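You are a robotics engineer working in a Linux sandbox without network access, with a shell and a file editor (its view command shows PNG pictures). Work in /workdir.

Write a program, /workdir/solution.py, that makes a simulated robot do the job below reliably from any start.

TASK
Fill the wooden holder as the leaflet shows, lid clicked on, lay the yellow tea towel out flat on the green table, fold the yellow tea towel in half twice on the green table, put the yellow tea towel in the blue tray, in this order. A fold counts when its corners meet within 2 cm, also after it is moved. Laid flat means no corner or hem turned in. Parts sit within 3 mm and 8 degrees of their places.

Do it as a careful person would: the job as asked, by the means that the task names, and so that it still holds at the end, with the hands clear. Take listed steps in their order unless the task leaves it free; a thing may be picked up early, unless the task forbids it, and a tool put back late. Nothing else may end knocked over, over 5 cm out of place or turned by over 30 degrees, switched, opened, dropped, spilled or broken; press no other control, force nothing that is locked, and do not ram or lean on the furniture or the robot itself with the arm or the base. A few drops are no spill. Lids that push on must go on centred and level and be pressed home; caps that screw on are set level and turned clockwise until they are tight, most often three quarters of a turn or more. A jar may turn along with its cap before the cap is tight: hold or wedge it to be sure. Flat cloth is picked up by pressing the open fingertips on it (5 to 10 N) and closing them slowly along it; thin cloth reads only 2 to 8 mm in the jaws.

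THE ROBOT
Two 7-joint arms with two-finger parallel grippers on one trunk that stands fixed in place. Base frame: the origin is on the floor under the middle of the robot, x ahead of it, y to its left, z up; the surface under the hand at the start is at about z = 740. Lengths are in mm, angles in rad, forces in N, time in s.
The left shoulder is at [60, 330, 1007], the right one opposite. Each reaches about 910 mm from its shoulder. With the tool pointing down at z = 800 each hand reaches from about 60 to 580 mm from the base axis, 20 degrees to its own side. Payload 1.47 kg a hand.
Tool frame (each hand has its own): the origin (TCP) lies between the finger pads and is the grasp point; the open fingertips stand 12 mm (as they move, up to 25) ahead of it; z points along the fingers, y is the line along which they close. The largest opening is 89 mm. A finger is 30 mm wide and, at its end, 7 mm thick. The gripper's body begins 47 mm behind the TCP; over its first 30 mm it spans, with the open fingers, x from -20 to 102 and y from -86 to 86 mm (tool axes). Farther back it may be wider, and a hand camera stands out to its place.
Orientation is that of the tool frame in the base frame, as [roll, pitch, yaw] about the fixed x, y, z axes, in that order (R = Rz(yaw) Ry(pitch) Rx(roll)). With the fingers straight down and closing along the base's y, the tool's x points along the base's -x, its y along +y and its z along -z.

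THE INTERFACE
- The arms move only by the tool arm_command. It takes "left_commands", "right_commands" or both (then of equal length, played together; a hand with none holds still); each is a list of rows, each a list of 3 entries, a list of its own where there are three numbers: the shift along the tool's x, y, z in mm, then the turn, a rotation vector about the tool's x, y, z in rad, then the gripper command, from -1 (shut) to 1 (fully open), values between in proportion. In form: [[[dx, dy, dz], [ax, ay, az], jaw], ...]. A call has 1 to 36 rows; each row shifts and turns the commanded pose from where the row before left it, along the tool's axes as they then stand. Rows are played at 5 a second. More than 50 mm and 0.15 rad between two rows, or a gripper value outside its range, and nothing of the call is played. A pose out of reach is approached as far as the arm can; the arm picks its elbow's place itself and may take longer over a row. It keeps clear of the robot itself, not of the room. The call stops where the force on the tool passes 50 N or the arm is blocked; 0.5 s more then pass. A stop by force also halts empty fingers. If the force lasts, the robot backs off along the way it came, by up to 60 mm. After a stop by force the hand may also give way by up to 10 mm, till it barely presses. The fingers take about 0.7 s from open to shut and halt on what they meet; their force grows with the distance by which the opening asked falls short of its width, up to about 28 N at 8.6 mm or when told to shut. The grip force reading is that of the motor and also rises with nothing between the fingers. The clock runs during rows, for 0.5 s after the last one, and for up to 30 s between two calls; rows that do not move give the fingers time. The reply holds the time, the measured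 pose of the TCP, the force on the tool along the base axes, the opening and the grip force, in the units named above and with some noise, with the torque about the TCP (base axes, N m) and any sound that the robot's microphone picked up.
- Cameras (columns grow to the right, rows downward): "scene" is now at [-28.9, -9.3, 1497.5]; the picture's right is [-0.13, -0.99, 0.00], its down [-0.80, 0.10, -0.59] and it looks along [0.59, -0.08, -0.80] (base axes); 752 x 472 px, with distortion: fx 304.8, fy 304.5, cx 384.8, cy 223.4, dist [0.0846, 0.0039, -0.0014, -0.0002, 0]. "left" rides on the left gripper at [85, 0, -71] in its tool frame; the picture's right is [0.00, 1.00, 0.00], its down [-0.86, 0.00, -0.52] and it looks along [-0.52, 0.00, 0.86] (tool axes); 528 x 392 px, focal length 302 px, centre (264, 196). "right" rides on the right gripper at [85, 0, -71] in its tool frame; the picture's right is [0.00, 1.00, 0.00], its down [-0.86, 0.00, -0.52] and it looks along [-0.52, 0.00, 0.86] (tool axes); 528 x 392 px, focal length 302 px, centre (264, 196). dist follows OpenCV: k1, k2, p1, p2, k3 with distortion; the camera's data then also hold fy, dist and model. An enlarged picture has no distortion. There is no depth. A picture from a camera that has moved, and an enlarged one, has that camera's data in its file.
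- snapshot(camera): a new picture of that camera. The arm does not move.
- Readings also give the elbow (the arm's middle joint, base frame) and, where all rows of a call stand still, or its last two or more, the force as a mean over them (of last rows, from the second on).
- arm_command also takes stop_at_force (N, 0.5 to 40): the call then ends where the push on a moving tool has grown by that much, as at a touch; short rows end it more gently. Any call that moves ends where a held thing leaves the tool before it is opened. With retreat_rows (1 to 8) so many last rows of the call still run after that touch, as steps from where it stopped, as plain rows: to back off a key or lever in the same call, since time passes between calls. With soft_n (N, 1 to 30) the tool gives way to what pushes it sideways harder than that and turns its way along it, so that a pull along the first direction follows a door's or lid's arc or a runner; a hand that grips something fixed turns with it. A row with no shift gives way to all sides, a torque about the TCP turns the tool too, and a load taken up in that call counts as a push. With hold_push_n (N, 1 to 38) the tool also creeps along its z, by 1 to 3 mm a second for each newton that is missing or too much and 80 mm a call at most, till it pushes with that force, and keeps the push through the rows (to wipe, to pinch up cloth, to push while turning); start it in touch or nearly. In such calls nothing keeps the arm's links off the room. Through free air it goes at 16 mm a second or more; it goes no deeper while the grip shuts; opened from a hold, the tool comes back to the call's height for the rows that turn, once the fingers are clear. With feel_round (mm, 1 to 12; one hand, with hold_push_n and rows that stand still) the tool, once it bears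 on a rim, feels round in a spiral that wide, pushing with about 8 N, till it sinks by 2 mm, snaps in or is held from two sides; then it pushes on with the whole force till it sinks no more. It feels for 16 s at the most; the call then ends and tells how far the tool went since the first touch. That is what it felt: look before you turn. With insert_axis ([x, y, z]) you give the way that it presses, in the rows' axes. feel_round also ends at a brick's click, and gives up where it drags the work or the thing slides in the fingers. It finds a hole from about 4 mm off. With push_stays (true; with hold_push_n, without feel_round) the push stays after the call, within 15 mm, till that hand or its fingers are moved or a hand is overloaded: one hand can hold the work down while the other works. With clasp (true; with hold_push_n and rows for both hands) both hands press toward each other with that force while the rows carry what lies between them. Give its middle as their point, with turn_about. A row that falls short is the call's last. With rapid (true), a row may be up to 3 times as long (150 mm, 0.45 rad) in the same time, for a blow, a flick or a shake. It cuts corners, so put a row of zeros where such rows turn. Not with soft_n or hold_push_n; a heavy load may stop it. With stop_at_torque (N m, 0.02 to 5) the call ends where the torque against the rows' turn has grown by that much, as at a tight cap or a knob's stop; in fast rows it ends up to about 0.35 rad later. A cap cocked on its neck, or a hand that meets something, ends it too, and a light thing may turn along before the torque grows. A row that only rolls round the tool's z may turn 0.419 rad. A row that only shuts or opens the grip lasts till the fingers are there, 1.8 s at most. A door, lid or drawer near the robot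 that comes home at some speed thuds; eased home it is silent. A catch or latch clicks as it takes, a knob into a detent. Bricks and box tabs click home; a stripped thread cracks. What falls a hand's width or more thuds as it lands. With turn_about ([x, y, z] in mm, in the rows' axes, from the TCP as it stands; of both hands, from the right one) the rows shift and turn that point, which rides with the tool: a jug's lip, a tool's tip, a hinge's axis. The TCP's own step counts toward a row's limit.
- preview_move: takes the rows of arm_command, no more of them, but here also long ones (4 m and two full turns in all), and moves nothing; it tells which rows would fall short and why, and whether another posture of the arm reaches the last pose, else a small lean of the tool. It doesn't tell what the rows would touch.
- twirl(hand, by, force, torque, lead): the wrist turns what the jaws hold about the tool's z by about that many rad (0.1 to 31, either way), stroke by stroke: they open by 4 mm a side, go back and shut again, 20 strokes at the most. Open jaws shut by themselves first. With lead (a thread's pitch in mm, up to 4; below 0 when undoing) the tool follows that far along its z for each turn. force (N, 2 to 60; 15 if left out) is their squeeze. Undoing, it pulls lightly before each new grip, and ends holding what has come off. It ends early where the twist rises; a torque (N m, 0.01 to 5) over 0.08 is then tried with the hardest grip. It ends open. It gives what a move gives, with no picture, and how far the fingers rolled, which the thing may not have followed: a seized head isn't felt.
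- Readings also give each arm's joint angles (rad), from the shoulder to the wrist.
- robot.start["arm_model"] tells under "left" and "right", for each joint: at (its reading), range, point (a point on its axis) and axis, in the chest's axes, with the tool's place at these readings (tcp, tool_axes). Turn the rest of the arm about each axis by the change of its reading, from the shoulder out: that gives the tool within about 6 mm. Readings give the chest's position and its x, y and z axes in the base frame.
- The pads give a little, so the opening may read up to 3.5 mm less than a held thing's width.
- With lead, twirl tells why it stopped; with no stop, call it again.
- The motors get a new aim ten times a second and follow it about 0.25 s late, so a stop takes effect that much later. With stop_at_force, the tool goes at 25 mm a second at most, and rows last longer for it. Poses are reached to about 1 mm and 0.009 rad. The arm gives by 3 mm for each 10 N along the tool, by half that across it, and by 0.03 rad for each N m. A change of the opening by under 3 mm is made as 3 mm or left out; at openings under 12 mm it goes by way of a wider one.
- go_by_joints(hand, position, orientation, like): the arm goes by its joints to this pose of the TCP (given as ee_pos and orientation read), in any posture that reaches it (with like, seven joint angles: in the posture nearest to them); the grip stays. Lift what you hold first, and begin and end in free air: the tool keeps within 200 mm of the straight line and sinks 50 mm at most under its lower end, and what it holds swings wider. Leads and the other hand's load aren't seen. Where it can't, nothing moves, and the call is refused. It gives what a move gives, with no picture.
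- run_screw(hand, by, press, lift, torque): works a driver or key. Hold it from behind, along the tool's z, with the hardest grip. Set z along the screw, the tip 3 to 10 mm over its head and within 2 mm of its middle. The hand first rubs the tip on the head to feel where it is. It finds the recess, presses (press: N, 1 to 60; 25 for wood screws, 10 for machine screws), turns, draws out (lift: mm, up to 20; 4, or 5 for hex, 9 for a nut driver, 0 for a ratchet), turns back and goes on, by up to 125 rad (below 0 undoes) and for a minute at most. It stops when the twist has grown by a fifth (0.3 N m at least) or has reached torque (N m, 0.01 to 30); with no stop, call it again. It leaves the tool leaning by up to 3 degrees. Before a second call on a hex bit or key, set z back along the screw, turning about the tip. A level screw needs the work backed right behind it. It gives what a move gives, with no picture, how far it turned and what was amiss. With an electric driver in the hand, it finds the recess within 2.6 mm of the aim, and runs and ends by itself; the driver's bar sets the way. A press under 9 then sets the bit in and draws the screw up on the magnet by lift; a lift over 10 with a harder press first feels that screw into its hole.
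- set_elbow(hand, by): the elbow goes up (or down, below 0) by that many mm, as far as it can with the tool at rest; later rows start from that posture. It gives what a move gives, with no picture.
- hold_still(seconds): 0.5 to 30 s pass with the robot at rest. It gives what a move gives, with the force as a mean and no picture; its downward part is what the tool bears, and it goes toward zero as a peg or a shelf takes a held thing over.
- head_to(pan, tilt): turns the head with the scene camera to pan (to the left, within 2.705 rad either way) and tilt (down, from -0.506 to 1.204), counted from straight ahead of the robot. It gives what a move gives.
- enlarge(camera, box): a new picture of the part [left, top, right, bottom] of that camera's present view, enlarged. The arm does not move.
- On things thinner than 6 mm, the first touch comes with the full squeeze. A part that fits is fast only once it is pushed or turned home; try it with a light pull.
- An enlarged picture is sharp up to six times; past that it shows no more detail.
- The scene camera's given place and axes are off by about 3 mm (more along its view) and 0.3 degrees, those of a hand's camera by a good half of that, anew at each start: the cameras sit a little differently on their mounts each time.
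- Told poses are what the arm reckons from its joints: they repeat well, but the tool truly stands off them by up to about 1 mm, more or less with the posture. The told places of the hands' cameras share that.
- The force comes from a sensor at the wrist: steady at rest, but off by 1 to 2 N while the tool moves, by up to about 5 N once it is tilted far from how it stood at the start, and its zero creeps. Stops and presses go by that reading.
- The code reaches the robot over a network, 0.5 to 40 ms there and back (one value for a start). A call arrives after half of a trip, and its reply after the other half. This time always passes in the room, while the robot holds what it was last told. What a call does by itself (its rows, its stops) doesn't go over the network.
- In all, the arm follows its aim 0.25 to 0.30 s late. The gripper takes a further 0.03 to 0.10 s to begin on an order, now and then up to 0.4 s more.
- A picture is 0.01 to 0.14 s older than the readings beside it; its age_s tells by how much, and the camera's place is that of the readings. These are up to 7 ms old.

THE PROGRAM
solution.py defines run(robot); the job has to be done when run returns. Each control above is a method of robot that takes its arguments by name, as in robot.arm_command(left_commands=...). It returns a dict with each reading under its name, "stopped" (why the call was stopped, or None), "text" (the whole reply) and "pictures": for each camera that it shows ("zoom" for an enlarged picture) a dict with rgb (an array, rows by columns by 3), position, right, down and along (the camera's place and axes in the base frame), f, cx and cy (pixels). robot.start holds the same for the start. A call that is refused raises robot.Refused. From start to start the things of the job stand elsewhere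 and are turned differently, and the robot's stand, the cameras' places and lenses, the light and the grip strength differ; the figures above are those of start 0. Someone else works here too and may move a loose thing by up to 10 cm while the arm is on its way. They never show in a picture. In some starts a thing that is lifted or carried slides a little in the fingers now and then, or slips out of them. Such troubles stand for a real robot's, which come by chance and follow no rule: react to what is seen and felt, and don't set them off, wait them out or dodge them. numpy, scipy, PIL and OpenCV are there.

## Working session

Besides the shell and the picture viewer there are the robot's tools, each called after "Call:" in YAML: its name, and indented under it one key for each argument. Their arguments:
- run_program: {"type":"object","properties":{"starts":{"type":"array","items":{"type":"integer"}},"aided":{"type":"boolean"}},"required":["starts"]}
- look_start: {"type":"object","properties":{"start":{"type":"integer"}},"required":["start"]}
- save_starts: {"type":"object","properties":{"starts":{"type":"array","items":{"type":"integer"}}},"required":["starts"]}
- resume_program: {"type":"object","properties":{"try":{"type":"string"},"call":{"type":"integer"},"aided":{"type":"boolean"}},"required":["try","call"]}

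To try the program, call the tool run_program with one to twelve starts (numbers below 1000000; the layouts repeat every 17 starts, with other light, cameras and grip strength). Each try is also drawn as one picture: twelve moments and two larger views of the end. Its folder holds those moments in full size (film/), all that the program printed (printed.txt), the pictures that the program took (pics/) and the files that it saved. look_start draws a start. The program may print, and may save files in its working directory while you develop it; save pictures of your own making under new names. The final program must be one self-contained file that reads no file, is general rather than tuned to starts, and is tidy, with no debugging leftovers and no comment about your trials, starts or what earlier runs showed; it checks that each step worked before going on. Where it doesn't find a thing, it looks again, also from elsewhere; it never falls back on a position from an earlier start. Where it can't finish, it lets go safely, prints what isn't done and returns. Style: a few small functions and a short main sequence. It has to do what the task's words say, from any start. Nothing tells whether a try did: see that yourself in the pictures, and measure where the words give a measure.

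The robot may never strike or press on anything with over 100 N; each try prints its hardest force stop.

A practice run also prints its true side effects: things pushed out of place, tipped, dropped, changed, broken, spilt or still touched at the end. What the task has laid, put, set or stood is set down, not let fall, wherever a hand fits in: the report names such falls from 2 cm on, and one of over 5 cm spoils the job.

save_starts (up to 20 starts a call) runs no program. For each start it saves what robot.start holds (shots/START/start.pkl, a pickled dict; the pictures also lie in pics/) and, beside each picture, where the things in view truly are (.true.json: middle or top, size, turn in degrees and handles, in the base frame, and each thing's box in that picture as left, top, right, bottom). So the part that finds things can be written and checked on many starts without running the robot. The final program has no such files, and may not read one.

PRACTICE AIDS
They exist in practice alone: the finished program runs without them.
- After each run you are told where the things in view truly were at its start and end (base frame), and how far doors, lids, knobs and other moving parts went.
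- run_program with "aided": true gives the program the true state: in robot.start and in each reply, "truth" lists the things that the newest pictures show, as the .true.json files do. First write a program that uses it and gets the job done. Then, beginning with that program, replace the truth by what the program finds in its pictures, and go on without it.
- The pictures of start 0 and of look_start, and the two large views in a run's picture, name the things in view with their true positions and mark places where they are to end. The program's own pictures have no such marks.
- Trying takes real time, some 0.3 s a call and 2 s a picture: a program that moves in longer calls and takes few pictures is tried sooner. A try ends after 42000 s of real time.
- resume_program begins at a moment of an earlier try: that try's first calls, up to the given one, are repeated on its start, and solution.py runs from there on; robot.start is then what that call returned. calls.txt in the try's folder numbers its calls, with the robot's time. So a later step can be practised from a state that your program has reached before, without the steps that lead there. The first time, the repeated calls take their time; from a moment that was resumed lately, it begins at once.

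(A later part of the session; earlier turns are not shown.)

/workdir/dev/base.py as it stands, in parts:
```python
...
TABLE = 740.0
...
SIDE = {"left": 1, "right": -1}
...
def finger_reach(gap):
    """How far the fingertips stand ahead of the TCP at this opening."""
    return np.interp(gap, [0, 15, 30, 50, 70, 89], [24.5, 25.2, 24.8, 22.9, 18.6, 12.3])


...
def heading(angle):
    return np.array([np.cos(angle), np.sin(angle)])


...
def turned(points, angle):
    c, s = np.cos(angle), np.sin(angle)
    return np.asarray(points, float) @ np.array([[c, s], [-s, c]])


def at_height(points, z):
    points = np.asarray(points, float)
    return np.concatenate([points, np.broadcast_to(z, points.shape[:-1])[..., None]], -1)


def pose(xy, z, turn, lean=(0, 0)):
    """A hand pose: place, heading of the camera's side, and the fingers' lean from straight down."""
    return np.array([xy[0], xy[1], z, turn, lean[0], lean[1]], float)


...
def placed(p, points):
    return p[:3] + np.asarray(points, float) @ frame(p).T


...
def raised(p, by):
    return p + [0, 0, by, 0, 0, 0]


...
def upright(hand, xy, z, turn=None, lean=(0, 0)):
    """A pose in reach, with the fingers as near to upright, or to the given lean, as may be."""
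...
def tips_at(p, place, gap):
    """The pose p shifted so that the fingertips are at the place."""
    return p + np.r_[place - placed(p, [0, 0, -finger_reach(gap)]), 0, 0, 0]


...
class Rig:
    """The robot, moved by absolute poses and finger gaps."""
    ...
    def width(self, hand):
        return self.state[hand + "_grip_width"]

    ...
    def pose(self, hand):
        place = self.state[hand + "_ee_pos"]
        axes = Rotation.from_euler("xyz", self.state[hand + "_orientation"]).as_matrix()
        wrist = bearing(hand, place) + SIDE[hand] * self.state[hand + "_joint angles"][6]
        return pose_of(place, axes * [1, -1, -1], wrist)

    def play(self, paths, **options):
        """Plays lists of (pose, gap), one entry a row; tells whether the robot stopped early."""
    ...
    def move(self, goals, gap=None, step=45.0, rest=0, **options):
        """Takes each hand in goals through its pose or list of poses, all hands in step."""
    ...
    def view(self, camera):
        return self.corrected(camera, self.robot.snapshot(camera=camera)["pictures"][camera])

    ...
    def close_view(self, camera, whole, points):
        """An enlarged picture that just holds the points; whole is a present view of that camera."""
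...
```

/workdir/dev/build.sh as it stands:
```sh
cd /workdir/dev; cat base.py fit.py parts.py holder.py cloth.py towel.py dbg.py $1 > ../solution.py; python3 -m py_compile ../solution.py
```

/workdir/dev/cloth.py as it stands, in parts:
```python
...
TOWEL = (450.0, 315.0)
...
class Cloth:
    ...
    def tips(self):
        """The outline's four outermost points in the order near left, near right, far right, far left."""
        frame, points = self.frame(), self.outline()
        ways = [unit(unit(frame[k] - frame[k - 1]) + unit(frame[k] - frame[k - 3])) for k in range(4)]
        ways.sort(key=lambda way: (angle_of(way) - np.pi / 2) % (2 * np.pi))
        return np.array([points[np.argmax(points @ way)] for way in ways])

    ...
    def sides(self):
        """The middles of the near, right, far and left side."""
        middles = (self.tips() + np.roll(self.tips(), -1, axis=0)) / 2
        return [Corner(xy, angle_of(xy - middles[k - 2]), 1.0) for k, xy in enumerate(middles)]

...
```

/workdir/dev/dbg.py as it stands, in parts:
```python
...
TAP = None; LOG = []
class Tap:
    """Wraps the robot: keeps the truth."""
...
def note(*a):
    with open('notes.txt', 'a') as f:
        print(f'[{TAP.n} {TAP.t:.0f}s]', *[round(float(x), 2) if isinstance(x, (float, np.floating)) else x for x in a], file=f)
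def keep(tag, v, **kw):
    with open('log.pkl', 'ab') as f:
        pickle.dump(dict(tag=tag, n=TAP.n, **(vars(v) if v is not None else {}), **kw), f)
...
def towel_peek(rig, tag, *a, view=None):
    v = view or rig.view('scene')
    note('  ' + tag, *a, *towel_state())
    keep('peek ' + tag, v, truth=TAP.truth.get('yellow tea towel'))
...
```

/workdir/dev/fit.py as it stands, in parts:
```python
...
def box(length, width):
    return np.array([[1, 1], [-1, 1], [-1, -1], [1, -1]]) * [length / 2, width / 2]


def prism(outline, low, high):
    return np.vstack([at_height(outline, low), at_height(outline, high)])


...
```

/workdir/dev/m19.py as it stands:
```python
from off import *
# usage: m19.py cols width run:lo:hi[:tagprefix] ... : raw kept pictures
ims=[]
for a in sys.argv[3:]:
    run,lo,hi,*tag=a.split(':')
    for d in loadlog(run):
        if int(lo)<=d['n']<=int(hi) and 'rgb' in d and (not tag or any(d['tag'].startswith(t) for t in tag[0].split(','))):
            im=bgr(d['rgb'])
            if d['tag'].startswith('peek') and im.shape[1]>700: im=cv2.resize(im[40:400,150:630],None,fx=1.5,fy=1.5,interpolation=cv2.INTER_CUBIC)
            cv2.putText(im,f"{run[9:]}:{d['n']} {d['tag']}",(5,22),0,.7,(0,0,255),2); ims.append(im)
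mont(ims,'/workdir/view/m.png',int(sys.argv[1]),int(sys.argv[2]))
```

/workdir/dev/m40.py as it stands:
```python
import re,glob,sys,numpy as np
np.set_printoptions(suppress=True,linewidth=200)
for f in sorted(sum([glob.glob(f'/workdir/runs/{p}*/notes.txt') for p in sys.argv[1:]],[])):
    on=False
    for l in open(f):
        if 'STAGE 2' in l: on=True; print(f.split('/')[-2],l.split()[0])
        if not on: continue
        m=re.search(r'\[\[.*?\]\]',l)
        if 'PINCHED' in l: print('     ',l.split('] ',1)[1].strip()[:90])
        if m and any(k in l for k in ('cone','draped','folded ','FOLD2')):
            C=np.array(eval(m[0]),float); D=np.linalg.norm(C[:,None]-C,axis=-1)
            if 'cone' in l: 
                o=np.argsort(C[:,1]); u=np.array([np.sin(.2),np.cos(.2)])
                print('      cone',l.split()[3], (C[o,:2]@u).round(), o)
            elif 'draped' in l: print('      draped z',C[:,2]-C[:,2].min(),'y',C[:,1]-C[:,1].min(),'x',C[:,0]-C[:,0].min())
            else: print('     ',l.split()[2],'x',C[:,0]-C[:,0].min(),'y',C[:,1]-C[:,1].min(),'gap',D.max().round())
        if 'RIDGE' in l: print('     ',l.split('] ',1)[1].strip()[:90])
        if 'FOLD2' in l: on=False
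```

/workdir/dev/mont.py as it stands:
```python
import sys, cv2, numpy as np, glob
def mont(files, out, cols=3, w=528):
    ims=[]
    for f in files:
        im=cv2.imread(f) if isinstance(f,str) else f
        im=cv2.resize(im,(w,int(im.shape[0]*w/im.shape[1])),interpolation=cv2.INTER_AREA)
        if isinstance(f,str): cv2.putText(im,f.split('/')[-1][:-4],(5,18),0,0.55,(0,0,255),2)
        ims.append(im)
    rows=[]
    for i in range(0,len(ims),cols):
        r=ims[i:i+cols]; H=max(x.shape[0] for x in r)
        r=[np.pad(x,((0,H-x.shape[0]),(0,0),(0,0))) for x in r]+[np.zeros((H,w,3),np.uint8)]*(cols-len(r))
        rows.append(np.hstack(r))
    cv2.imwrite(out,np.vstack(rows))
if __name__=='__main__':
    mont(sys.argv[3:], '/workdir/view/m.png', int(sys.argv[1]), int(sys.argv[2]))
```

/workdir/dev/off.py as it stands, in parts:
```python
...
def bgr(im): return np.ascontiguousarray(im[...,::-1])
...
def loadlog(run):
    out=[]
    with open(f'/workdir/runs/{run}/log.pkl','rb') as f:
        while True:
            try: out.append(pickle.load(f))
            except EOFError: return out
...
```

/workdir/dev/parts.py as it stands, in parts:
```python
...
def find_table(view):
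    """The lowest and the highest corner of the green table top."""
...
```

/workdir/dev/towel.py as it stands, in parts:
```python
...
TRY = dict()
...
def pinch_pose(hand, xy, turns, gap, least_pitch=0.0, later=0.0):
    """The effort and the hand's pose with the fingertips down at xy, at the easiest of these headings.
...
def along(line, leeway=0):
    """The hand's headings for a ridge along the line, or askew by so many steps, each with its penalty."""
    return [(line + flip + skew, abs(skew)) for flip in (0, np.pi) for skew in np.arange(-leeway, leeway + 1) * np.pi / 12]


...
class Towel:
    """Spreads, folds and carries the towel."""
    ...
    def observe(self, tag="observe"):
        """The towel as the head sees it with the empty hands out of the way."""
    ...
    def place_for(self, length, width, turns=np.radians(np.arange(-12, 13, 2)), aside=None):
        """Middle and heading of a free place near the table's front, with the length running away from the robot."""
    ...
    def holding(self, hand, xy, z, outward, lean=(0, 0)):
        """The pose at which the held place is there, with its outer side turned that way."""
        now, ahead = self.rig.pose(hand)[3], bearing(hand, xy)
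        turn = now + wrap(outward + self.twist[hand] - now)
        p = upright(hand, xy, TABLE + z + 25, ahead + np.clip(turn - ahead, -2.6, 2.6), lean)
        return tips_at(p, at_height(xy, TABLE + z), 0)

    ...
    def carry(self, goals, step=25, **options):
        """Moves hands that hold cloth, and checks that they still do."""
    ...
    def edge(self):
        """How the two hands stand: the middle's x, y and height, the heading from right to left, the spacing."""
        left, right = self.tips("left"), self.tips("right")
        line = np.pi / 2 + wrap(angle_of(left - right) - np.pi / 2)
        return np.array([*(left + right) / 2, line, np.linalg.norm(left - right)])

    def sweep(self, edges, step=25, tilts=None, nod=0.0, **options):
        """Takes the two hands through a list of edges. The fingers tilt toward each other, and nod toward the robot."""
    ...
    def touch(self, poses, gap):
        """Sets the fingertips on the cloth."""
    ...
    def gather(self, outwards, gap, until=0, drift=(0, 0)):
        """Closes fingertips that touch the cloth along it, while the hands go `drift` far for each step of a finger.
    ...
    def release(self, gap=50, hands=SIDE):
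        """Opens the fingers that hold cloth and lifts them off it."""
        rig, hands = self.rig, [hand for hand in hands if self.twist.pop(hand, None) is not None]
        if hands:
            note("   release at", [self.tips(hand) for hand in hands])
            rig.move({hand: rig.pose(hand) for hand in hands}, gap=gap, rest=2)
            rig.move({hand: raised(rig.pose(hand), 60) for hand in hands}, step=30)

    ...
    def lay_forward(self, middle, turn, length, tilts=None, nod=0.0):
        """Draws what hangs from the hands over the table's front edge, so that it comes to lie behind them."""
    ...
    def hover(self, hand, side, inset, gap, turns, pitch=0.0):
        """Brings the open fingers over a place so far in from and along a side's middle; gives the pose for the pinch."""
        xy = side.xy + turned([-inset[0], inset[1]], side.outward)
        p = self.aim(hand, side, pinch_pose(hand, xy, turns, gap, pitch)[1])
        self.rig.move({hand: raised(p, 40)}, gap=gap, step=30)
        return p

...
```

```bash
cd /workdir; python3 dev/m40.py 042 050 | grep -v "cone\|PINCHED\|folded" | cut -c1-130 | sed 's/\. / /g; s/\.\]/]/g'
```

```text
042_start102 [578
      RIDGE left true [-118  120  145 -115] w 4.0 4.4
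      draped z [32 34  0 32] y [16 15  0 10] x [9 0 2 6]
      FOLD2 x [38 32  0 33] y [16 17  0 12] gap 41.0
042_start104 [314
      RIDGE left true [-117  117  115 -108] w 4.1 5.1
      draped z [0 0 5 6] y [1 2 2 0] x [ 8  3  0 16]
      FOLD2 x [2 0 3 9] y [1 2 0 4] gap 9.0
042_start106 [407
      RIDGE left true [ 113 -135 -117  117] w 4.7 3.9
      draped z [34  0 36 32] y [18  0 22  8] x [15 20 22  0]
      FOLD2 x [31  0 36 28] y [26  0 23 20] gap 43.0
042_start108 [508
      RIDGE right true [-131  118  120 -126] w 12.5 4.8
      draped z [ 0 27 32 28] y [24  5  0  7] x [18 10  0 17]
      FOLD2 x [ 0 25 26 29] y [23  3  0  4] gap 35.0
042_start108 [637
      RIDGE right true [ 111 -123 -137  112] w 4.0 6.8
      draped z [22 17  0 17] y [ 0 18 24  2] x [ 0 10 12 11]
      FOLD2 x [15 20  0 15] y [ 0  4 11  2] gap 21.0
042_start110 [350
      RIDGE left true [-119  117  119 -100] w 4.0 4.0
      draped z [ 0  5  6 16] y [1 3 0 5] x [21  1  0 35]
      FOLD2 x [ 0  2  4 16] y [0 4 2 7] gap 17.0
042_start112 [336
      RIDGE right true [ 121 -120 -123  117] w 4.9 4.9
      draped z [0 3 7 8] y [ 3 11  1  0] x [ 5  6 14  0]
      FOLD2 x [ 0  3 13  5] y [ 4 14  2  0] gap 16.0
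042_start112 [616
      RIDGE right true [-104  118  119  -98] w 4.5 5.9
      draped z [ 0  2  2 13] y [0 6 2 3] x [ 7  0  0 17]
      FOLD2 x [ 2  0  1 16] y [2 8 3 0] gap 18.0
042_start114 [391
      RIDGE left true [-119   94  117 -117] w 4.0 3.6
      draped z [ 9 28  0  3] y [ 6 11  3  0] x [24  0 17 25]
      FOLD2 x [11 25  0  5] y [5 8 2 0] gap 30.0
042_start115 [605
      RIDGE right true [-123  121  119 -117] w 6.8 4.4
      draped z [ 0  3  9 11] y [5 2 0 6] x [0 0 1 9]
      FOLD2 x [ 0  1  5 13] y [3 2 0 1] gap 13.0
042_start117 [488
      RIDGE right true [-118  115   94  -70] w 4.8 5.2
      draped z [12 10 33  0] y [ 0 13  6 32] x [19  0  0 32]
      FOLD2 x [11  4 24  0] y [ 2  5  0 32] gap 40.0
042_start118 [483
      RIDGE left true [-114  122  136 -109] w 4.3 4.3
      draped z [23 19  0 24] y [9 5 1 0] x [11  0  5 13]
      FOLD2 x [28 16  0 26] y [12  7  0  6] gap 30.0
050_start119 [361
      RIDGE left true [-112  117  121  -96] w 4.5 6.7
      draped z [ 3  0  0 22] y [ 8 10  5  0] x [11  2  0 15]
      FOLD2 x [ 8  1  0 27] y [7 6 4 0] gap 28.0
050_start119 [755
      RIDGE left true [-119   97  115 -117] w 4.5 6.7
      draped z [ 4 16  0  0] y [ 6  7 12  0] x [21  0  7 19]
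      FOLD2 x [ 9 15  0  5] y [5 4 3 0] gap 15.0
050_start120 [715
      RIDGE left true [ 128 -102 -102  121] w 4.3 3.6
      draped z [ 0 20 21 17] y [10 23 29  0] x [18  9 16  0]
      FOLD2 x [ 0 19 21  8] y [ 0 13 18 11] gap 28.0
050_start122 [433
      RIDGE left true [ 124 -117 -116  111] w 3.8 4.5
      draped z [ 0 13 20 25] y [ 5 13 14  0] x [ 1  5 22  0]
      FOLD2 x [ 0 18 26 19] y [0 6 9 5] gap 28.0
050_start122 [668
      RIDGE left true [ 115 -102 -115  117] w 4.8 7.0
      draped z [ 7 14  0  2] y [ 0 12  9  6] x [ 0 23 23 15]
      FOLD2 x [ 5 16  1  0] y [3 6 0 1] gap 17.0
050_start123 [411
      RIDGE left true [-117  110  101 -115] w 5.2 8.1
      draped z [ 0  3 17  7] y [ 7 21 32  0] x [ 6  8  0 26]
      FOLD2 x [ 0  1 14  7] y [ 0 15 22  3] gap 26.0
050_start125 [510
      RIDGE left true [ 117 -103 -113  105] w 6.0 5.2
      draped z [ 4 15  0 12] y [15 20 14  0] x [ 1 10  5  0]
      FOLD2 x [ 2 16  0 12] y [19 21 17  0] gap 23.0
050_start126 [430
      RIDGE left true [-113  118  134 -104] w 4.4 4.0
      draped z [28 29  0 33] y [12 14  0 14] x [29  0 21 25]
      FOLD2 x [32 23  0 35] y [17 12  0 15] gap 38.0
050_start127 [464
      RIDGE left true [ 118 -102 -117  118] w 6.0 4.4
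      draped z [ 9 19  0  4] y [4 6 3 0] x [ 0 12 13  1]
      FOLD2 x [ 5 18  0  0] y [4 7 2 0] gap 20.0
050_start128 [600
      RIDGE left true [-136  110  102 -120] w 4.0 8.4
      draped z [ 0  8 29 20] y [ 0 12 20  7] x [ 2  6  0 13]
      FOLD2 x [ 0  6 26 22] y [ 0  7 17  7] gap 32.0
050_start129 [319
      RIDGE left true [-101  121  120  -95] w 5.2 7.5
      draped z [ 6  0 10 24] y [0 8 5 9] x [ 9 21  0 21]
      FOLD2 x [ 9  0  1 28] y [ 4 14  0 11] gap 29.0
050_start129 [771
      RIDGE left true [ 115  -99 -115  113] w 4.9 4.3
      draped z [ 9 24  0  2] y [ 3 12  8  0] x [ 0 30 19 12]
      FOLD2 x [ 6 22  0  2] y [ 6 13  7  0] gap 26.0
050_start130 [480
      RIDGE left true [ 119 -115 -119   98] w 4.3 4.3
      draped z [ 0  3  3 16] y [5 0 3 9] x [ 0 31 54  4]
      FOLD2 x [ 0 11 14 17] y [1 0 2 5] gap 17.0
```

```bash
cd /workdir; cat > dev/e21.py <<'EOF'
def layers(t, tag, pic=None):
    rig = t.rig; v = rig.view('scene'); C = np.array(TAP.truth['yellow tea towel']['own_corners'], float)
    M = t.tips('right')[:2]; u = heading(t.axis)
    note(tag, 'across', ((C[:, :2] - M) @ turned(u, np.pi / 2)).round(), 'along', ((C[:, :2] - M) @ u).round(), 'z', C[:, 2] - TABLE, 'w', rig.width('left'), rig.width('right'))
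    keep('close ' + tag, rig.close_view('scene', v, prism(box(420, 420) + M - 100 * u, TABLE, TABLE + 60)))
def run(robot):
    robot = Tap(robot); rig = Rig(robot)
    TRY.update(V); note('VARIANT', V)
    rig.parked = set(SIDE); rig.scene_error = np.array(V.get("err", [2.99, 2.47, -4.56]))
    table = find_table(rig.view('scene'))
    th = robot.truth['wooden holder']
    t = Towel(rig, table, pose(th['centre'][:2], TABLE, np.radians(th['yaw'])))
    try:
        cloth = t.observe('fold1')
        hems, _, crease, _ = cloth.sides(); gap = V['gap']; t.axis = crease.outward
        p = t.hover('right', crease, (26, 0), gap, along(crease.outward))
        t.touch({'right': p}, gap); t.gather({'right': crease.outward}, gap, V['until'])
        M = t.tips('right')[:2]; layers(t, 'pinched')
        for d, z in V['way']:
            t.carry({'right': t.holding('right', M + d * heading(t.axis), z, t.axis)}, 10, rest=1); layers(t, f'd{d} z{z}')
    except (Trouble, Lost) as e:
        note('TROUBLE', repr(e))
    note('real', time.time()-robot.t0)
V = dict(gap=78, until=14, way=[(0, 50), (40, 50), (80, 50), (120, 50), (120, 90), (150, 90), (150, 40)])
EOF
sh dev/build.sh e21.py
```

```text
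(no output)
```

Call:
resume_program:
  try: "042_start104"
  call: 314
  aided: true

```text
start 104: the program ran to its end; ended at 561 s after 35 calls; force stops 0; side effects: ms towel is still touched; picture: runs/051_start104/film.png
truly, at the start (base frame, mm): wooden holder middle [686.0, 314.0, 769.0], turned -99.0 degrees; large pastry ring middle [475.0, 295.0, 748.0], turned 10.0 degrees; medium pastry ring middle [542.0, 523.0, 748.0], turned 18.0 degrees; small pastry ring middle [546.0, 115.0, 748.0], turned -160.0 degrees; tiny pastry ring middle [547.0, 214.0, 748.0], turned 79.0 degrees; round cake stamp middle [638.0, 472.0, 765.0], turned 109.0 degrees; square cake stamp middle [575.0, 409.0, 765.0], turned -58.0 degrees; triangular cake stamp middle [462.0, 562.0, 765.0], turned -26.0 degrees; oblong cake stamp middle [518.0, 374.0, 765.0], turned -89.0 degrees; dye pot middle [405.0, 73.0, 755.0], turned 179.0 degrees; dye pot lid middle [450.0, 388.0, 746.0], turned -165.0 degrees; yellow tea towel middle [530.0, -25.0, 760.0], its own corners [[450.0, -92.0, 741.0], [601.0, -119.0, 745.0], [663.0, 38.0, 741.0], [505.0, 100.0, 741.0]], 25% lying open; green table top [715.0, 0.0, 740.0], turned -90.0 degrees; tray top [595.0, -363.0, 744.0], turned -114.0 degrees
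truly, at the end (base frame, mm): wooden holder middle [686.0, 314.0, 769.0], turned -99.0 degrees; large pastry ring middle [698.0, 392.0, 766.0], turned 17.0 degrees; medium pastry ring middle [698.0, 392.0, 776.0], turned 2.0 degrees; small pastry ring middle [698.0, 391.0, 786.0], turned 120.0 degrees; tiny pastry ring middle [698.0, 391.0, 796.0], turned 99.0 degrees; round cake stamp middle [664.0, 336.0, 775.0], turned 81.0 degrees; square cake stamp middle [714.0, 329.0, 775.0], turned -99.0 degrees; triangular cake stamp middle [659.0, 284.0, 775.0], turned -99.0 degrees; oblong cake stamp middle [706.0, 277.0, 775.0], turned -99.0 degrees; dye pot middle [672.0, 228.0, 765.0], turned -154.0 degrees; dye pot lid middle [672.0, 228.0, 781.0], turned 178.0 degrees; yellow tea towel middle [685.0, 10.0, 752.0], its own corners [[611.0, 126.0, 741.0], [567.0, -80.0, 741.0], [570.0, -79.0, 743.0], [609.0, 126.0, 743.0]], 30% lying open; green table top [715.0, 0.0, 740.0], turned -90.0 degrees; holder leaflet middle [910.0, 305.0, 873.0], turned -90.0 degrees; blue tray middle [571.0, -397.0, 752.0], turned -108.0 degrees
```

```bash
cd /workdir; cut -c1-200 runs/051_start104/notes.txt; python3 dev/m19.py 4 480 051_start104:0:100:close
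```

```text
[0 531s] VARIANT {'gap': 78, 'until': 14, 'way': [(0, 50), (40, 50), (80, 50), (120, 50), (120, 90), (150, 90), (150, 40)]}
[3 531s] FOLD1 area 74 [315. 228. 315. 228.] [0.74, 0.72, 0.72, 0.69] [[446, 219, 741], [381, -91, 741], [384, -91, 743], [445, 220, 743]] open 0.51 top 747.0 sides [317.   4. 317.   2.] diag [316. 31
[5 536s]    band 321.35 1.0
[5 536s] side right [637.59  18.97] [-2.15  1.44] -0.19 [[446, 219, 741], [381, -91, 741], [384, -91, 743], [445, 220, 743]] open 0.51 top 747.0 sides [317.   4. 317.   2.] diag [316. 318.]
[12 548s] PINCHED right 78 14 8 ok [4.9] [-0.19 -0.   -0.  ]
[13 548s] pinched across [ 157. -155. -153.  157.] along [-171. -178. -175. -173.] z [1. 1. 3. 3.] w 30.0 4.9
[16 550s] d0 z50 across [ 150. -148. -146.  150.] along [-159. -168. -165. -160.] z [1. 1. 3. 3.] w 30.0 4.9
[19 553s] d40 z50 across [ 127. -121. -120.  127.] along [-178. -189. -186. -180.] z [1. 1. 3. 3.] w 30.0 4.9
[22 554s] d80 z50 across [ 112. -107. -106.  112.] along [-191. -199. -196. -192.] z [1. 1. 3. 3.] w 30.0 4.9
[25 556s] d120 z50 across [ 108. -112. -110.  109.] along [-194. -197. -194. -195.] z [1. 1. 3. 3.] w 30.0 4.9
[28 558s] d120 z90 across [ 103. -109. -107.  103.] along [-164. -170. -167. -166.] z [1. 1. 3. 3.] w 30.0 4.9
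[31 559s] d150 z90 across [  99. -107. -104.   99.] along [-168. -173. -170. -169.] z [1. 1. 3. 3.] w 30.0 4.9
[34 561s] d150 z40 across [  99. -112. -110.   99.] along [-168. -172. -169. -170.] z [1. 1. 3. 3.] w 30.0 4.9
[35 561s] real 140.96
```

View /workdir/view/m.png

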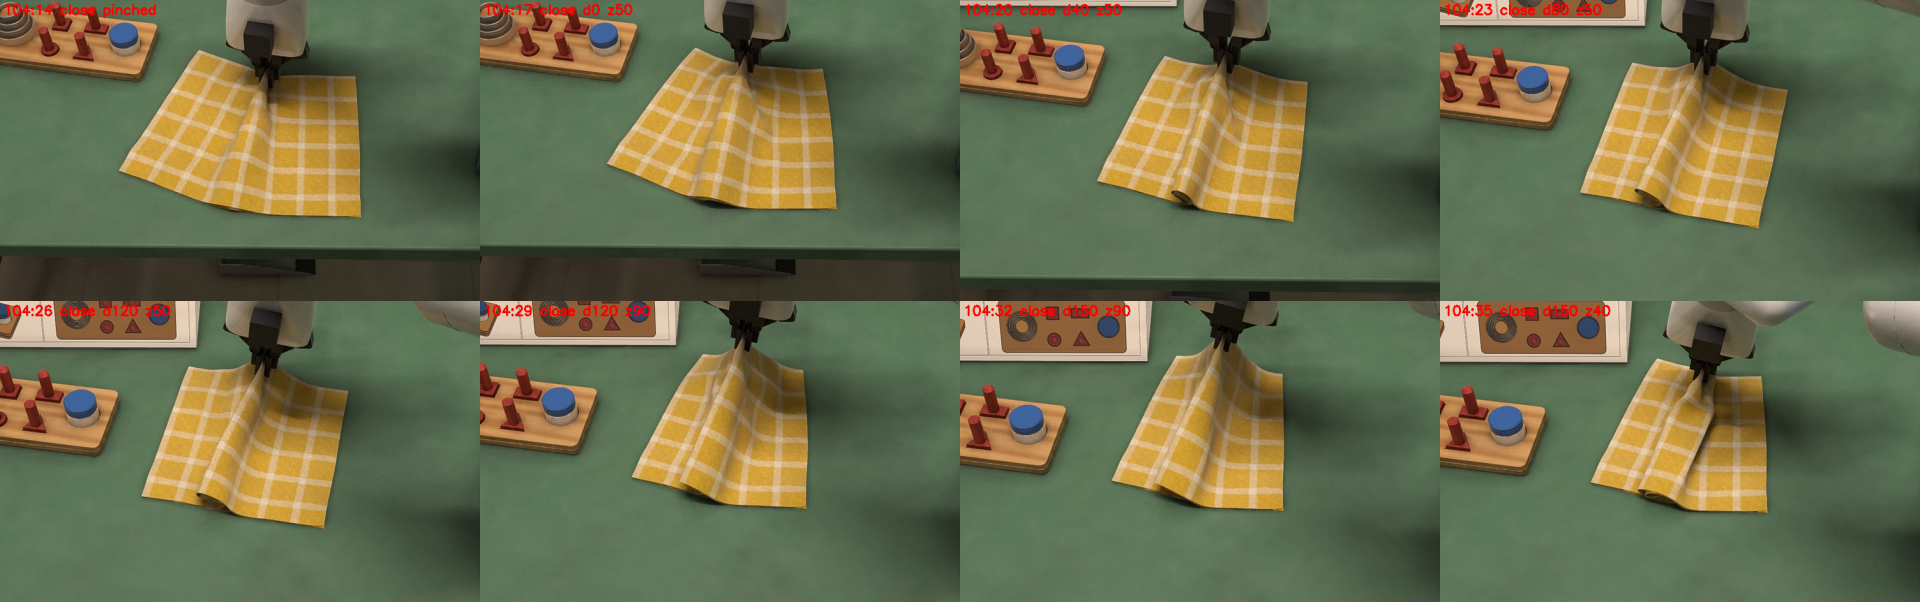

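```bash
cd /workdir; cat > dev/m42.py <<'EOF'
from off import *
ims=[]
for d in loadlog(sys.argv[1]):
    if d['tag'].startswith('close'):
        im=bgr(d['rgb'])[170:390,250:500]; im=cv2.resize(im,None,fx=2.5,fy=2.5,interpolation=cv2.INTER_CUBIC)
        cv2.putText(im,d['tag'],(5,22),0,.7,(0,0,255),2); ims.append(im)
mont(ims[:4],'/workdir/view/m.png',4,480)
EOF
cd dev; python3 m42.py 051_start104
```

```text
(no output)
```

View /workdir/view/m.png

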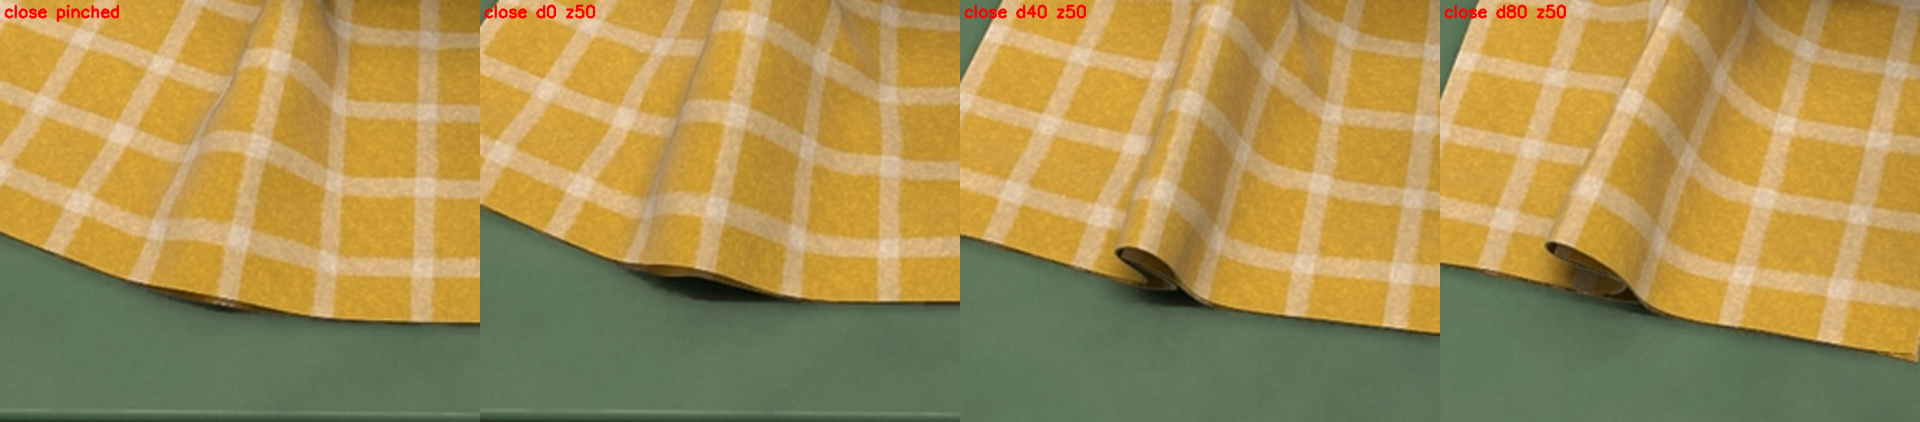

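```bash
cd /workdir; cat > dev/e21.py <<'EOF'
def layers(t, tag, hand='right', pic=True):
    rig = t.rig; v = rig.view('scene'); C = np.array(TAP.truth['yellow tea towel']['own_corners'], float)
    M = t.tips(hand)[:2]; u = heading(t.axis)
    note(tag, 'across', ((C[:, :2] - M) @ turned(u, np.pi / 2)).round(), 'along', ((C[:, :2] - M) @ u).round(), 'z', C[:, 2] - TABLE, 'w', rig.width('left'), rig.width('right'))
    if pic: keep('hand ' + tag, rig.view('left'))
    return C[:, :2]
def run(robot):
    robot = Tap(robot); rig = Rig(robot)
    TRY.update(V); note('VARIANT', V)
    rig.parked = set(SIDE); rig.scene_error = np.array(V.get("err", [2.99, 2.47, -4.56]))
    table = find_table(rig.view('scene'))
    th = robot.truth['wooden holder']
    t = Towel(rig, table, pose(th['centre'][:2], TABLE, np.radians(th['yaw'])))
    try:
        cloth = t.observe('fold1')
        hems, _, crease, _ = cloth.sides(); gap = V['gap']; t.axis = crease.outward; u = heading(t.axis); tilts = {"left": V['pitch'], "right": 0.0}
        p = t.hover('right', crease, (26, 0), gap, along(crease.outward))
        t.touch({'right': p}, gap); t.gather({'right': crease.outward}, gap, V['until'])
        M = t.tips('right')[:2]
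        t.carry({'right': [t.holding('right', M + d * u, z, t.axis) for d, z in V['way']]}, 10, rest=1)
        C = layers(t, 'dragged', pic=False)
        xy = C.mean(0) + V['inset'] * u + V['off'] * turned(u, np.pi / 2)
        p = pinch_pose('left', xy, along(hems.outward), V['open'], V['pitch'])[1]
        rig.move({'left': [upright('left', p, TABLE + 140, p[3], p[4:]), raised(p, 60)]}, gap=V['open'], rest=1)
        layers(t, 'above', 'left')
        p = raised(p, V['h'])
        rig.move({'left': p}, step=15, rest=1)
        layers(t, 'around', 'left')
        for a, b in zip([V['open']] + V['stops'], V['stops']):
            rig.play({'left': [(tips_at(p, placed(p, [0, 0, -finger_reach(V['open'])]), g), g) for g in [*np.linspace(a, b, 5), b]]})
            layers(t, f'at {b}', 'left')
        t.twist['left'] = rig.pose('left')[3] - hems.outward
        x, y, _, line, spacing = t.edge()
        t.sweep([[x, y, 50, line, spacing]], 8, tilts); layers(t, 'ridge', 'left')
        t.sweep([[x, y, 175, line, spacing]], 15, tilts)
        t.sweep([[x - 50, y, 190, np.pi / 2, spacing]], 20, tilts, rest=2)
        towel_peek(rig, "draped", spacing)
        if V['lay']:
            place = t.place_for(TOWEL[1] / 2 + 40, TOWEL[0] / 2, [0], t.tray[0][1] + 310)
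            t.lay_forward(*place, TOWEL[1] / 2, tilts, 0.4)
            t.release(30); t.observe('fold2')
    except (Trouble, Lost) as e:
        note('TROUBLE', repr(e))
    note('real', time.time()-robot.t0)
V = dict(gap=78, until=14, way=[(0, 50), (30, 50)], inset=25, off=0, open=74, pitch=0.25, h=10, stops=[40, 20, 0], lay=1)
EOF
sh dev/build.sh e21.py
```

```text
(no output)
```

Call:
resume_program:
  try: "042_start104"
  call: 314
  aided: true

```text
start 104: the program ran to its end; ended at 622 s after 45 calls; force stops 0; side effects: none; picture: runs/052_start104/film.png
truly, at the start (base frame, mm): wooden holder middle [686.0, 314.0, 769.0], turned -99.0 degrees; large pastry ring middle [475.0, 295.0, 748.0], turned 10.0 degrees; medium pastry ring middle [542.0, 523.0, 748.0], turned 18.0 degrees; small pastry ring middle [546.0, 115.0, 748.0], turned -160.0 degrees; tiny pastry ring middle [547.0, 214.0, 748.0], turned 79.0 degrees; round cake stamp middle [638.0, 472.0, 765.0], turned 109.0 degrees; square cake stamp middle [575.0, 409.0, 765.0], turned -58.0 degrees; triangular cake stamp middle [462.0, 562.0, 765.0], turned -26.0 degrees; oblong cake stamp middle [518.0, 374.0, 765.0], turned -89.0 degrees; dye pot middle [405.0, 73.0, 755.0], turned 179.0 degrees; dye pot lid middle [450.0, 388.0, 746.0], turned -165.0 degrees; yellow tea towel middle [530.0, -25.0, 760.0], its own corners [[450.0, -92.0, 741.0], [601.0, -119.0, 745.0], [663.0, 38.0, 741.0], [505.0, 100.0, 741.0]], 25% lying open; green table top [715.0, 0.0, 740.0], turned -90.0 degrees; tray top [595.0, -363.0, 744.0], turned -114.0 degrees
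truly, at the end (base frame, mm): wooden holder middle [686.0, 314.0, 769.0], turned -99.0 degrees; large pastry ring middle [698.0, 392.0, 766.0], turned 17.0 degrees; medium pastry ring middle [698.0, 392.0, 776.0], turned 2.0 degrees; small pastry ring middle [698.0, 391.0, 786.0], turned 120.0 degrees; tiny pastry ring middle [698.0, 391.0, 796.0], turned 99.0 degrees; round cake stamp middle [664.0, 336.0, 775.0], turned 81.0 degrees; square cake stamp middle [714.0, 329.0, 775.0], turned -99.0 degrees; triangular cake stamp middle [659.0, 284.0, 775.0], turned -99.0 degrees; oblong cake stamp middle [706.0, 277.0, 775.0], turned -99.0 degrees; dye pot middle [672.0, 228.0, 765.0], turned -154.0 degrees; dye pot lid middle [672.0, 228.0, 781.0], turned 178.0 degrees; yellow tea towel middle [499.0, -76.0, 743.0], its own corners [[428.0, 36.0, 742.0], [426.0, 38.0, 744.0], [431.0, 38.0, 746.0], [437.0, 29.0, 741.0]], 26% lying open; green table top [715.0, 0.0, 740.0], turned -90.0 degrees; tray top [571.0, -397.0, 744.0], turned -108.0 degrees; blue tray middle [571.0, -397.0, 752.0], turned -108.0 degrees
```

```bash
cd /workdir; tail -n +5 runs/052_start104/notes.txt | cut -c1-200; python3 dev/m19.py 4 480 052_start104:0:100:hand,peek,fold2
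```

```text
[12 549s] PINCHED right 78 14 8 ok [4.9] [-0.19  0.01 -0.  ]
[14 552s] dragged across [ 132. -128. -126.  131.] along [-175. -184. -181. -177.] z [1. 1. 3. 3.] w 30.0 4.9
[16 556s] above across [ 129. -130. -129.  129.] along [-25. -34. -32. -27.] z [1. 1. 3. 3.] w 74.0 4.9
[19 558s] around across [ 129. -131. -129.  129.] along [-25. -34. -32. -27.] z [1. 1. 3. 3.] w 74.0 4.9
[22 560s] at 40 across [ 129. -131. -128.  129.] along [-24. -33. -31. -26.] z [1. 1. 3. 3.] w 40.5 4.9
[25 581s] at 20 across [ 128. -126. -123.  123.] along [-24. -34. -31. -28.] z [1. 1. 3. 2.] w 19.2 4.9
[28 593s] at 0 across [ 112. -111. -108.  110.] along [-29. -39. -36. -33.] z [1. 1. 3. 2.] w 4.3 4.9
[31 595s] ridge across [ 96. -93. -91.  92.] along [-39. -50. -49. -42.] z [1. 1. 3. 2.] w 4.3 4.9
[35 602s]   draped 156.05 [[520, 146, 805], [506, 149, 806], [486, 144, 816], [528, 140, 814]] open 0.07 top 972.0 sides [14. 23. 42. 13.] diag [36. 25.]
[35 602s] place [489.57 -90.  ] 0 15.0
[37 610s]    release at [array([540.49, -11.86,  16.39]), array([ 541.53, -169.92,   16.56])]
[45 622s] FOLD2 area 39 [225. 163. 223. 169.] [0.8, 0.75, 0.71, 0.34] [[428, 36, 742], [426, 38, 744], [431, 38, 746], [437, 29, 741]] open 0.26 top 755.0 sides [ 3.  5. 12. 11.] diag [ 5. 15.]
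[45 622s] real 427.61
```

View /workdir/view/m.png

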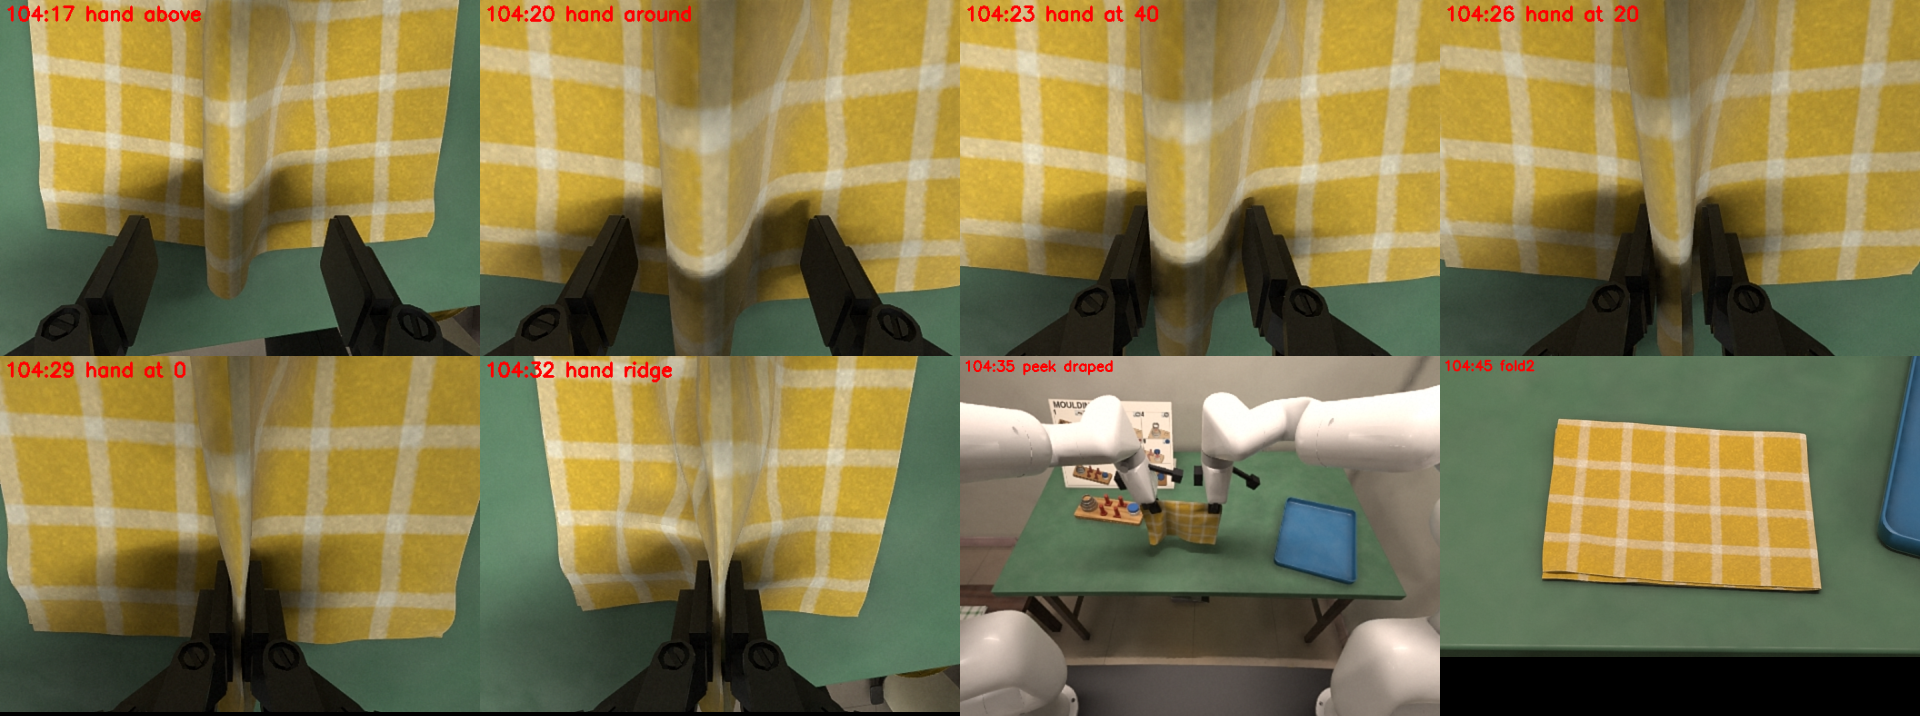

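```bash
cd /workdir; python3 - <<'EOF'
s=open('dev/e21.py').read()
a=s.index("        xy = C.mean(0)"); b=s.index("        t.twist['left']")
s=s[:a]+'''        xy = t.tips('right')[:2] - V['spacing'] * u + V['off'] * turned(u, np.pi / 2)
        p = pinch_pose('left', xy, along(hems.outward), V['open'], V['pitch'])[1]
        rig.move({'left': [upright('left', p, TABLE + 140, p[3], p[4:]), raised(p, 60), raised(p, V['h'])]}, gap=V['open'], step=25, rest=1)
        layers(t, 'around', 'left')
        tip = placed(p, [0, 0, -finger_reach(V['open'])])
        rig.play({'left': [(raised(tips_at(p, tip, g), V['h']), g) for g in np.linspace(V['open'], V['mid'], 5)]})
        layers(t, 'narrowed', 'left')
        rig.move({'left': tips_at(p, at_height(tip[:2], TABLE + V['top']), 0)}, step=8)
        rig.move({'left': rig.pose('left')}, gap=0, rest=1)
        layers(t, 'shut', 'left')
'''+s[b:]
s=s[:s.index("V = dict")]+"V = dict(gap=46, until=12, way=[(0, 26), (45, 26)], spacing=168, off=0, open=74, pitch=0.25, h=9, mid=18, top=26, lay=1)\n"
open('dev/e21.py','w').write(s)
EOF
sh dev/build.sh e21.py
```

```text
(no output)
```

Call:
resume_program:
  try: "042_start104"
  call: 314
  aided: true

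```text
start 104: the program ran to its end; ended at 572 s after 25 calls; force stops 0; side effects: ms towel is still touched; picture: runs/053_start104/film.png
truly, at the start (base frame, mm): wooden holder middle [686.0, 314.0, 769.0], turned -99.0 degrees; large pastry ring middle [475.0, 295.0, 748.0], turned 10.0 degrees; medium pastry ring middle [542.0, 523.0, 748.0], turned 18.0 degrees; small pastry ring middle [546.0, 115.0, 748.0], turned -160.0 degrees; tiny pastry ring middle [547.0, 214.0, 748.0], turned 79.0 degrees; round cake stamp middle [638.0, 472.0, 765.0], turned 109.0 degrees; square cake stamp middle [575.0, 409.0, 765.0], turned -58.0 degrees; triangular cake stamp middle [462.0, 562.0, 765.0], turned -26.0 degrees; oblong cake stamp middle [518.0, 374.0, 765.0], turned -89.0 degrees; dye pot middle [405.0, 73.0, 755.0], turned 179.0 degrees; dye pot lid middle [450.0, 388.0, 746.0], turned -165.0 degrees; yellow tea towel middle [530.0, -25.0, 760.0], its own corners [[450.0, -92.0, 741.0], [601.0, -119.0, 745.0], [663.0, 38.0, 741.0], [505.0, 100.0, 741.0]], 25% lying open; green table top [715.0, 0.0, 740.0], turned -90.0 degrees; tray top [595.0, -363.0, 744.0], turned -114.0 degrees
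truly, at the end (base frame, mm): wooden holder middle [686.0, 314.0, 769.0], turned -99.0 degrees; round cake stamp middle [664.0, 336.0, 775.0], turned 81.0 degrees; square cake stamp middle [714.0, 329.0, 775.0], turned -99.0 degrees; triangular cake stamp middle [659.0, 284.0, 775.0], turned -99.0 degrees; dye pot middle [672.0, 228.0, 765.0], turned -154.0 degrees; dye pot lid middle [672.0, 228.0, 781.0], turned 178.0 degrees; yellow tea towel middle [582.0, 35.0, 752.0], its own corners [[541.0, 211.0, 741.0], [441.0, -84.0, 741.0], [444.0, -82.0, 743.0], [540.0, 212.0, 743.0]], 45% lying open; green table top [715.0, 0.0, 740.0], turned -90.0 degrees; tray top [571.0, -397.0, 744.0], turned -108.0 degrees; holder leaflet middle [910.0, 305.0, 873.0], turned -90.0 degrees; blue tray middle [571.0, -397.0, 752.0], turned -108.0 degrees
```

```bash
cd /workdir; tail -n +5 runs/053_start104/notes.txt | cut -c1-200; python3 dev/m19.py 3 480 053_start104:0:100:hand,peek,fold2
```

```text
[12 553s] PINCHED right 46 12 8 ok [5.9] [-0.2  0.  -0. ]
[14 556s] dragged across [ 169. -141. -141.  169.] along [-160. -200. -197. -161.] z [1. 1. 3. 3.] w 30.0 5.9
[16 562s] around across [ 169. -141. -141.  169.] along [  3. -37. -33.   2.] z [1. 1. 3. 3.] w 73.7 5.9
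[19 569s] narrowed across [ 169. -141. -139.  169.] along [  4. -35. -33.   4.] z [1. 1. 3. 3.] w 18.1 5.9
[23 571s] shut across [ 169. -142. -139.  169.] along [  6. -34. -32.   5.] z [1. 1. 3. 3.] w 0.0 5.9
[25 572s] LOST [5.9, 0.0] None
[25 572s] TROUBLE Lost()
[25 572s] real 193.79
```

View /workdir/view/m.png

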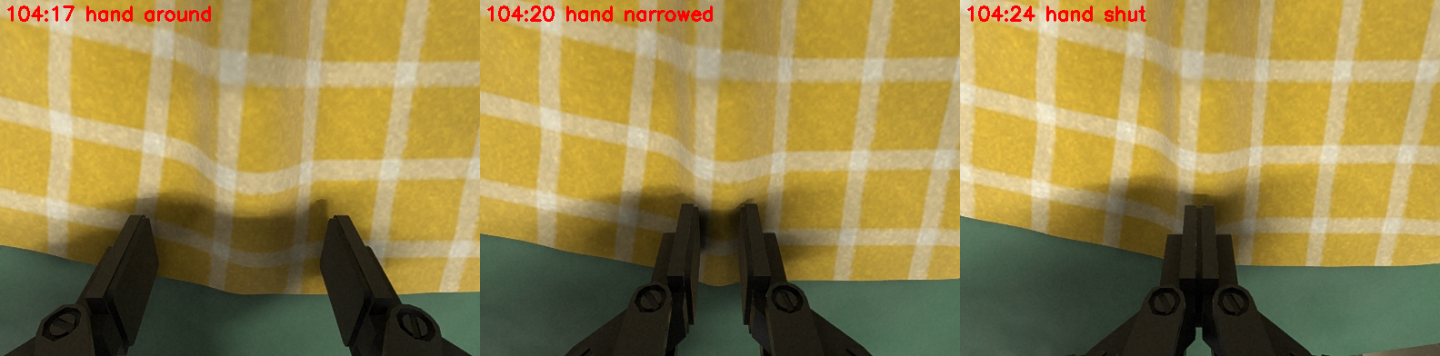

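```bash
cd /workdir; python3 - <<'EOF'
s=open('dev/e21.py').read()
s=s.replace("""        M = t.tips('right')[:2]
        t.carry""","""        M = t.tips('right')[:2]; layers(t, 'pinched', pic=False)
        t.carry""").replace("""{"left": V['pitch'], "right": 0.0}""","""{"left": V['tilt'], "right": 0.0}""")
s=s.replace("np.linspace(V['open'], V['mid'], 5)]})","np.linspace(V['open'], V['mid'], 4)]})")
s=s.replace("t.sweep([[x, y, 50, line, spacing]], 8, tilts)","spacing = np.linalg.norm(t.tips('left') - t.tips('right')); t.sweep([[x, y, 50, line, spacing]], 8, tilts)")
s=s[:s.index("V = dict")]+"V = dict(gap=78, until=14, way=[(0, 50), (35, 50)], spacing=168, off=0, open=74, pitch=0.39, tilt=0.25, h=8, mid=18, top=28, lay=1)\n"
open('dev/e21.py','w').write(s)
EOF
sh dev/build.sh e21.py
```

```text
(no output)
```

Call:
resume_program:
  try: "042_start104"
  call: 314
  aided: true

```text
start 104: the program ran to its end; ended at 592 s after 41 calls; force stops 0; side effects: none; picture: runs/054_start104/film.png
truly, at the start (base frame, mm): wooden holder middle [686.0, 314.0, 769.0], turned -99.0 degrees; large pastry ring middle [475.0, 295.0, 748.0], turned 10.0 degrees; medium pastry ring middle [542.0, 523.0, 748.0], turned 18.0 degrees; small pastry ring middle [546.0, 115.0, 748.0], turned -160.0 degrees; tiny pastry ring middle [547.0, 214.0, 748.0], turned 79.0 degrees; round cake stamp middle [638.0, 472.0, 765.0], turned 109.0 degrees; square cake stamp middle [575.0, 409.0, 765.0], turned -58.0 degrees; triangular cake stamp middle [462.0, 562.0, 765.0], turned -26.0 degrees; oblong cake stamp middle [518.0, 374.0, 765.0], turned -89.0 degrees; dye pot middle [405.0, 73.0, 755.0], turned 179.0 degrees; dye pot lid middle [450.0, 388.0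, 746.0], turned -165.0 degrees; yellow tea towel middle [530.0, -25.0, 760.0], its own corners [[450.0, -92.0, 741.0], [601.0, -119.0, 745.0], [663.0, 38.0, 741.0], [505.0, 100.0, 741.0]], 25% lying open; green table top [715.0, 0.0, 740.0], turned -90.0 degrees; tray top [595.0, -363.0, 744.0], turned -114.0 degrees
truly, at the end (base frame, mm): wooden holder middle [686.0, 314.0, 769.0], turned -99.0 degrees; large pastry ring middle [698.0, 392.0, 766.0], turned 17.0 degrees; medium pastry ring middle [698.0, 392.0, 776.0], turned 2.0 degrees; small pastry ring middle [698.0, 391.0, 786.0], turned 120.0 degrees; tiny pastry ring middle [698.0, 391.0, 796.0], turned 99.0 degrees; round cake stamp middle [664.0, 336.0, 775.0], turned 81.0 degrees; square cake stamp middle [714.0, 329.0, 775.0], turned -99.0 degrees; triangular cake stamp middle [659.0, 284.0, 775.0], turned -99.0 degrees; oblong cake stamp middle [706.0, 277.0, 775.0], turned -99.0 degrees; dye pot middle [672.0, 228.0, 765.0], turned -154.0 degrees; dye pot lid middle [672.0, 228.0, 781.0], turned 178.0 degrees; yellow tea towel middle [493.0, -81.0, 743.0], its own corners [[411.0, 22.0, 741.0], [413.0, 27.0, 744.0], [423.0, 29.0, 746.0], [426.0, 30.0, 741.0]], 27% lying open; green table top [715.0, 0.0, 740.0], turned -90.0 degrees; tray top [571.0, -397.0, 744.0], turned -108.0 degrees; blue tray middle [571.0, -397.0, 752.0], turned -108.0 degrees
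```

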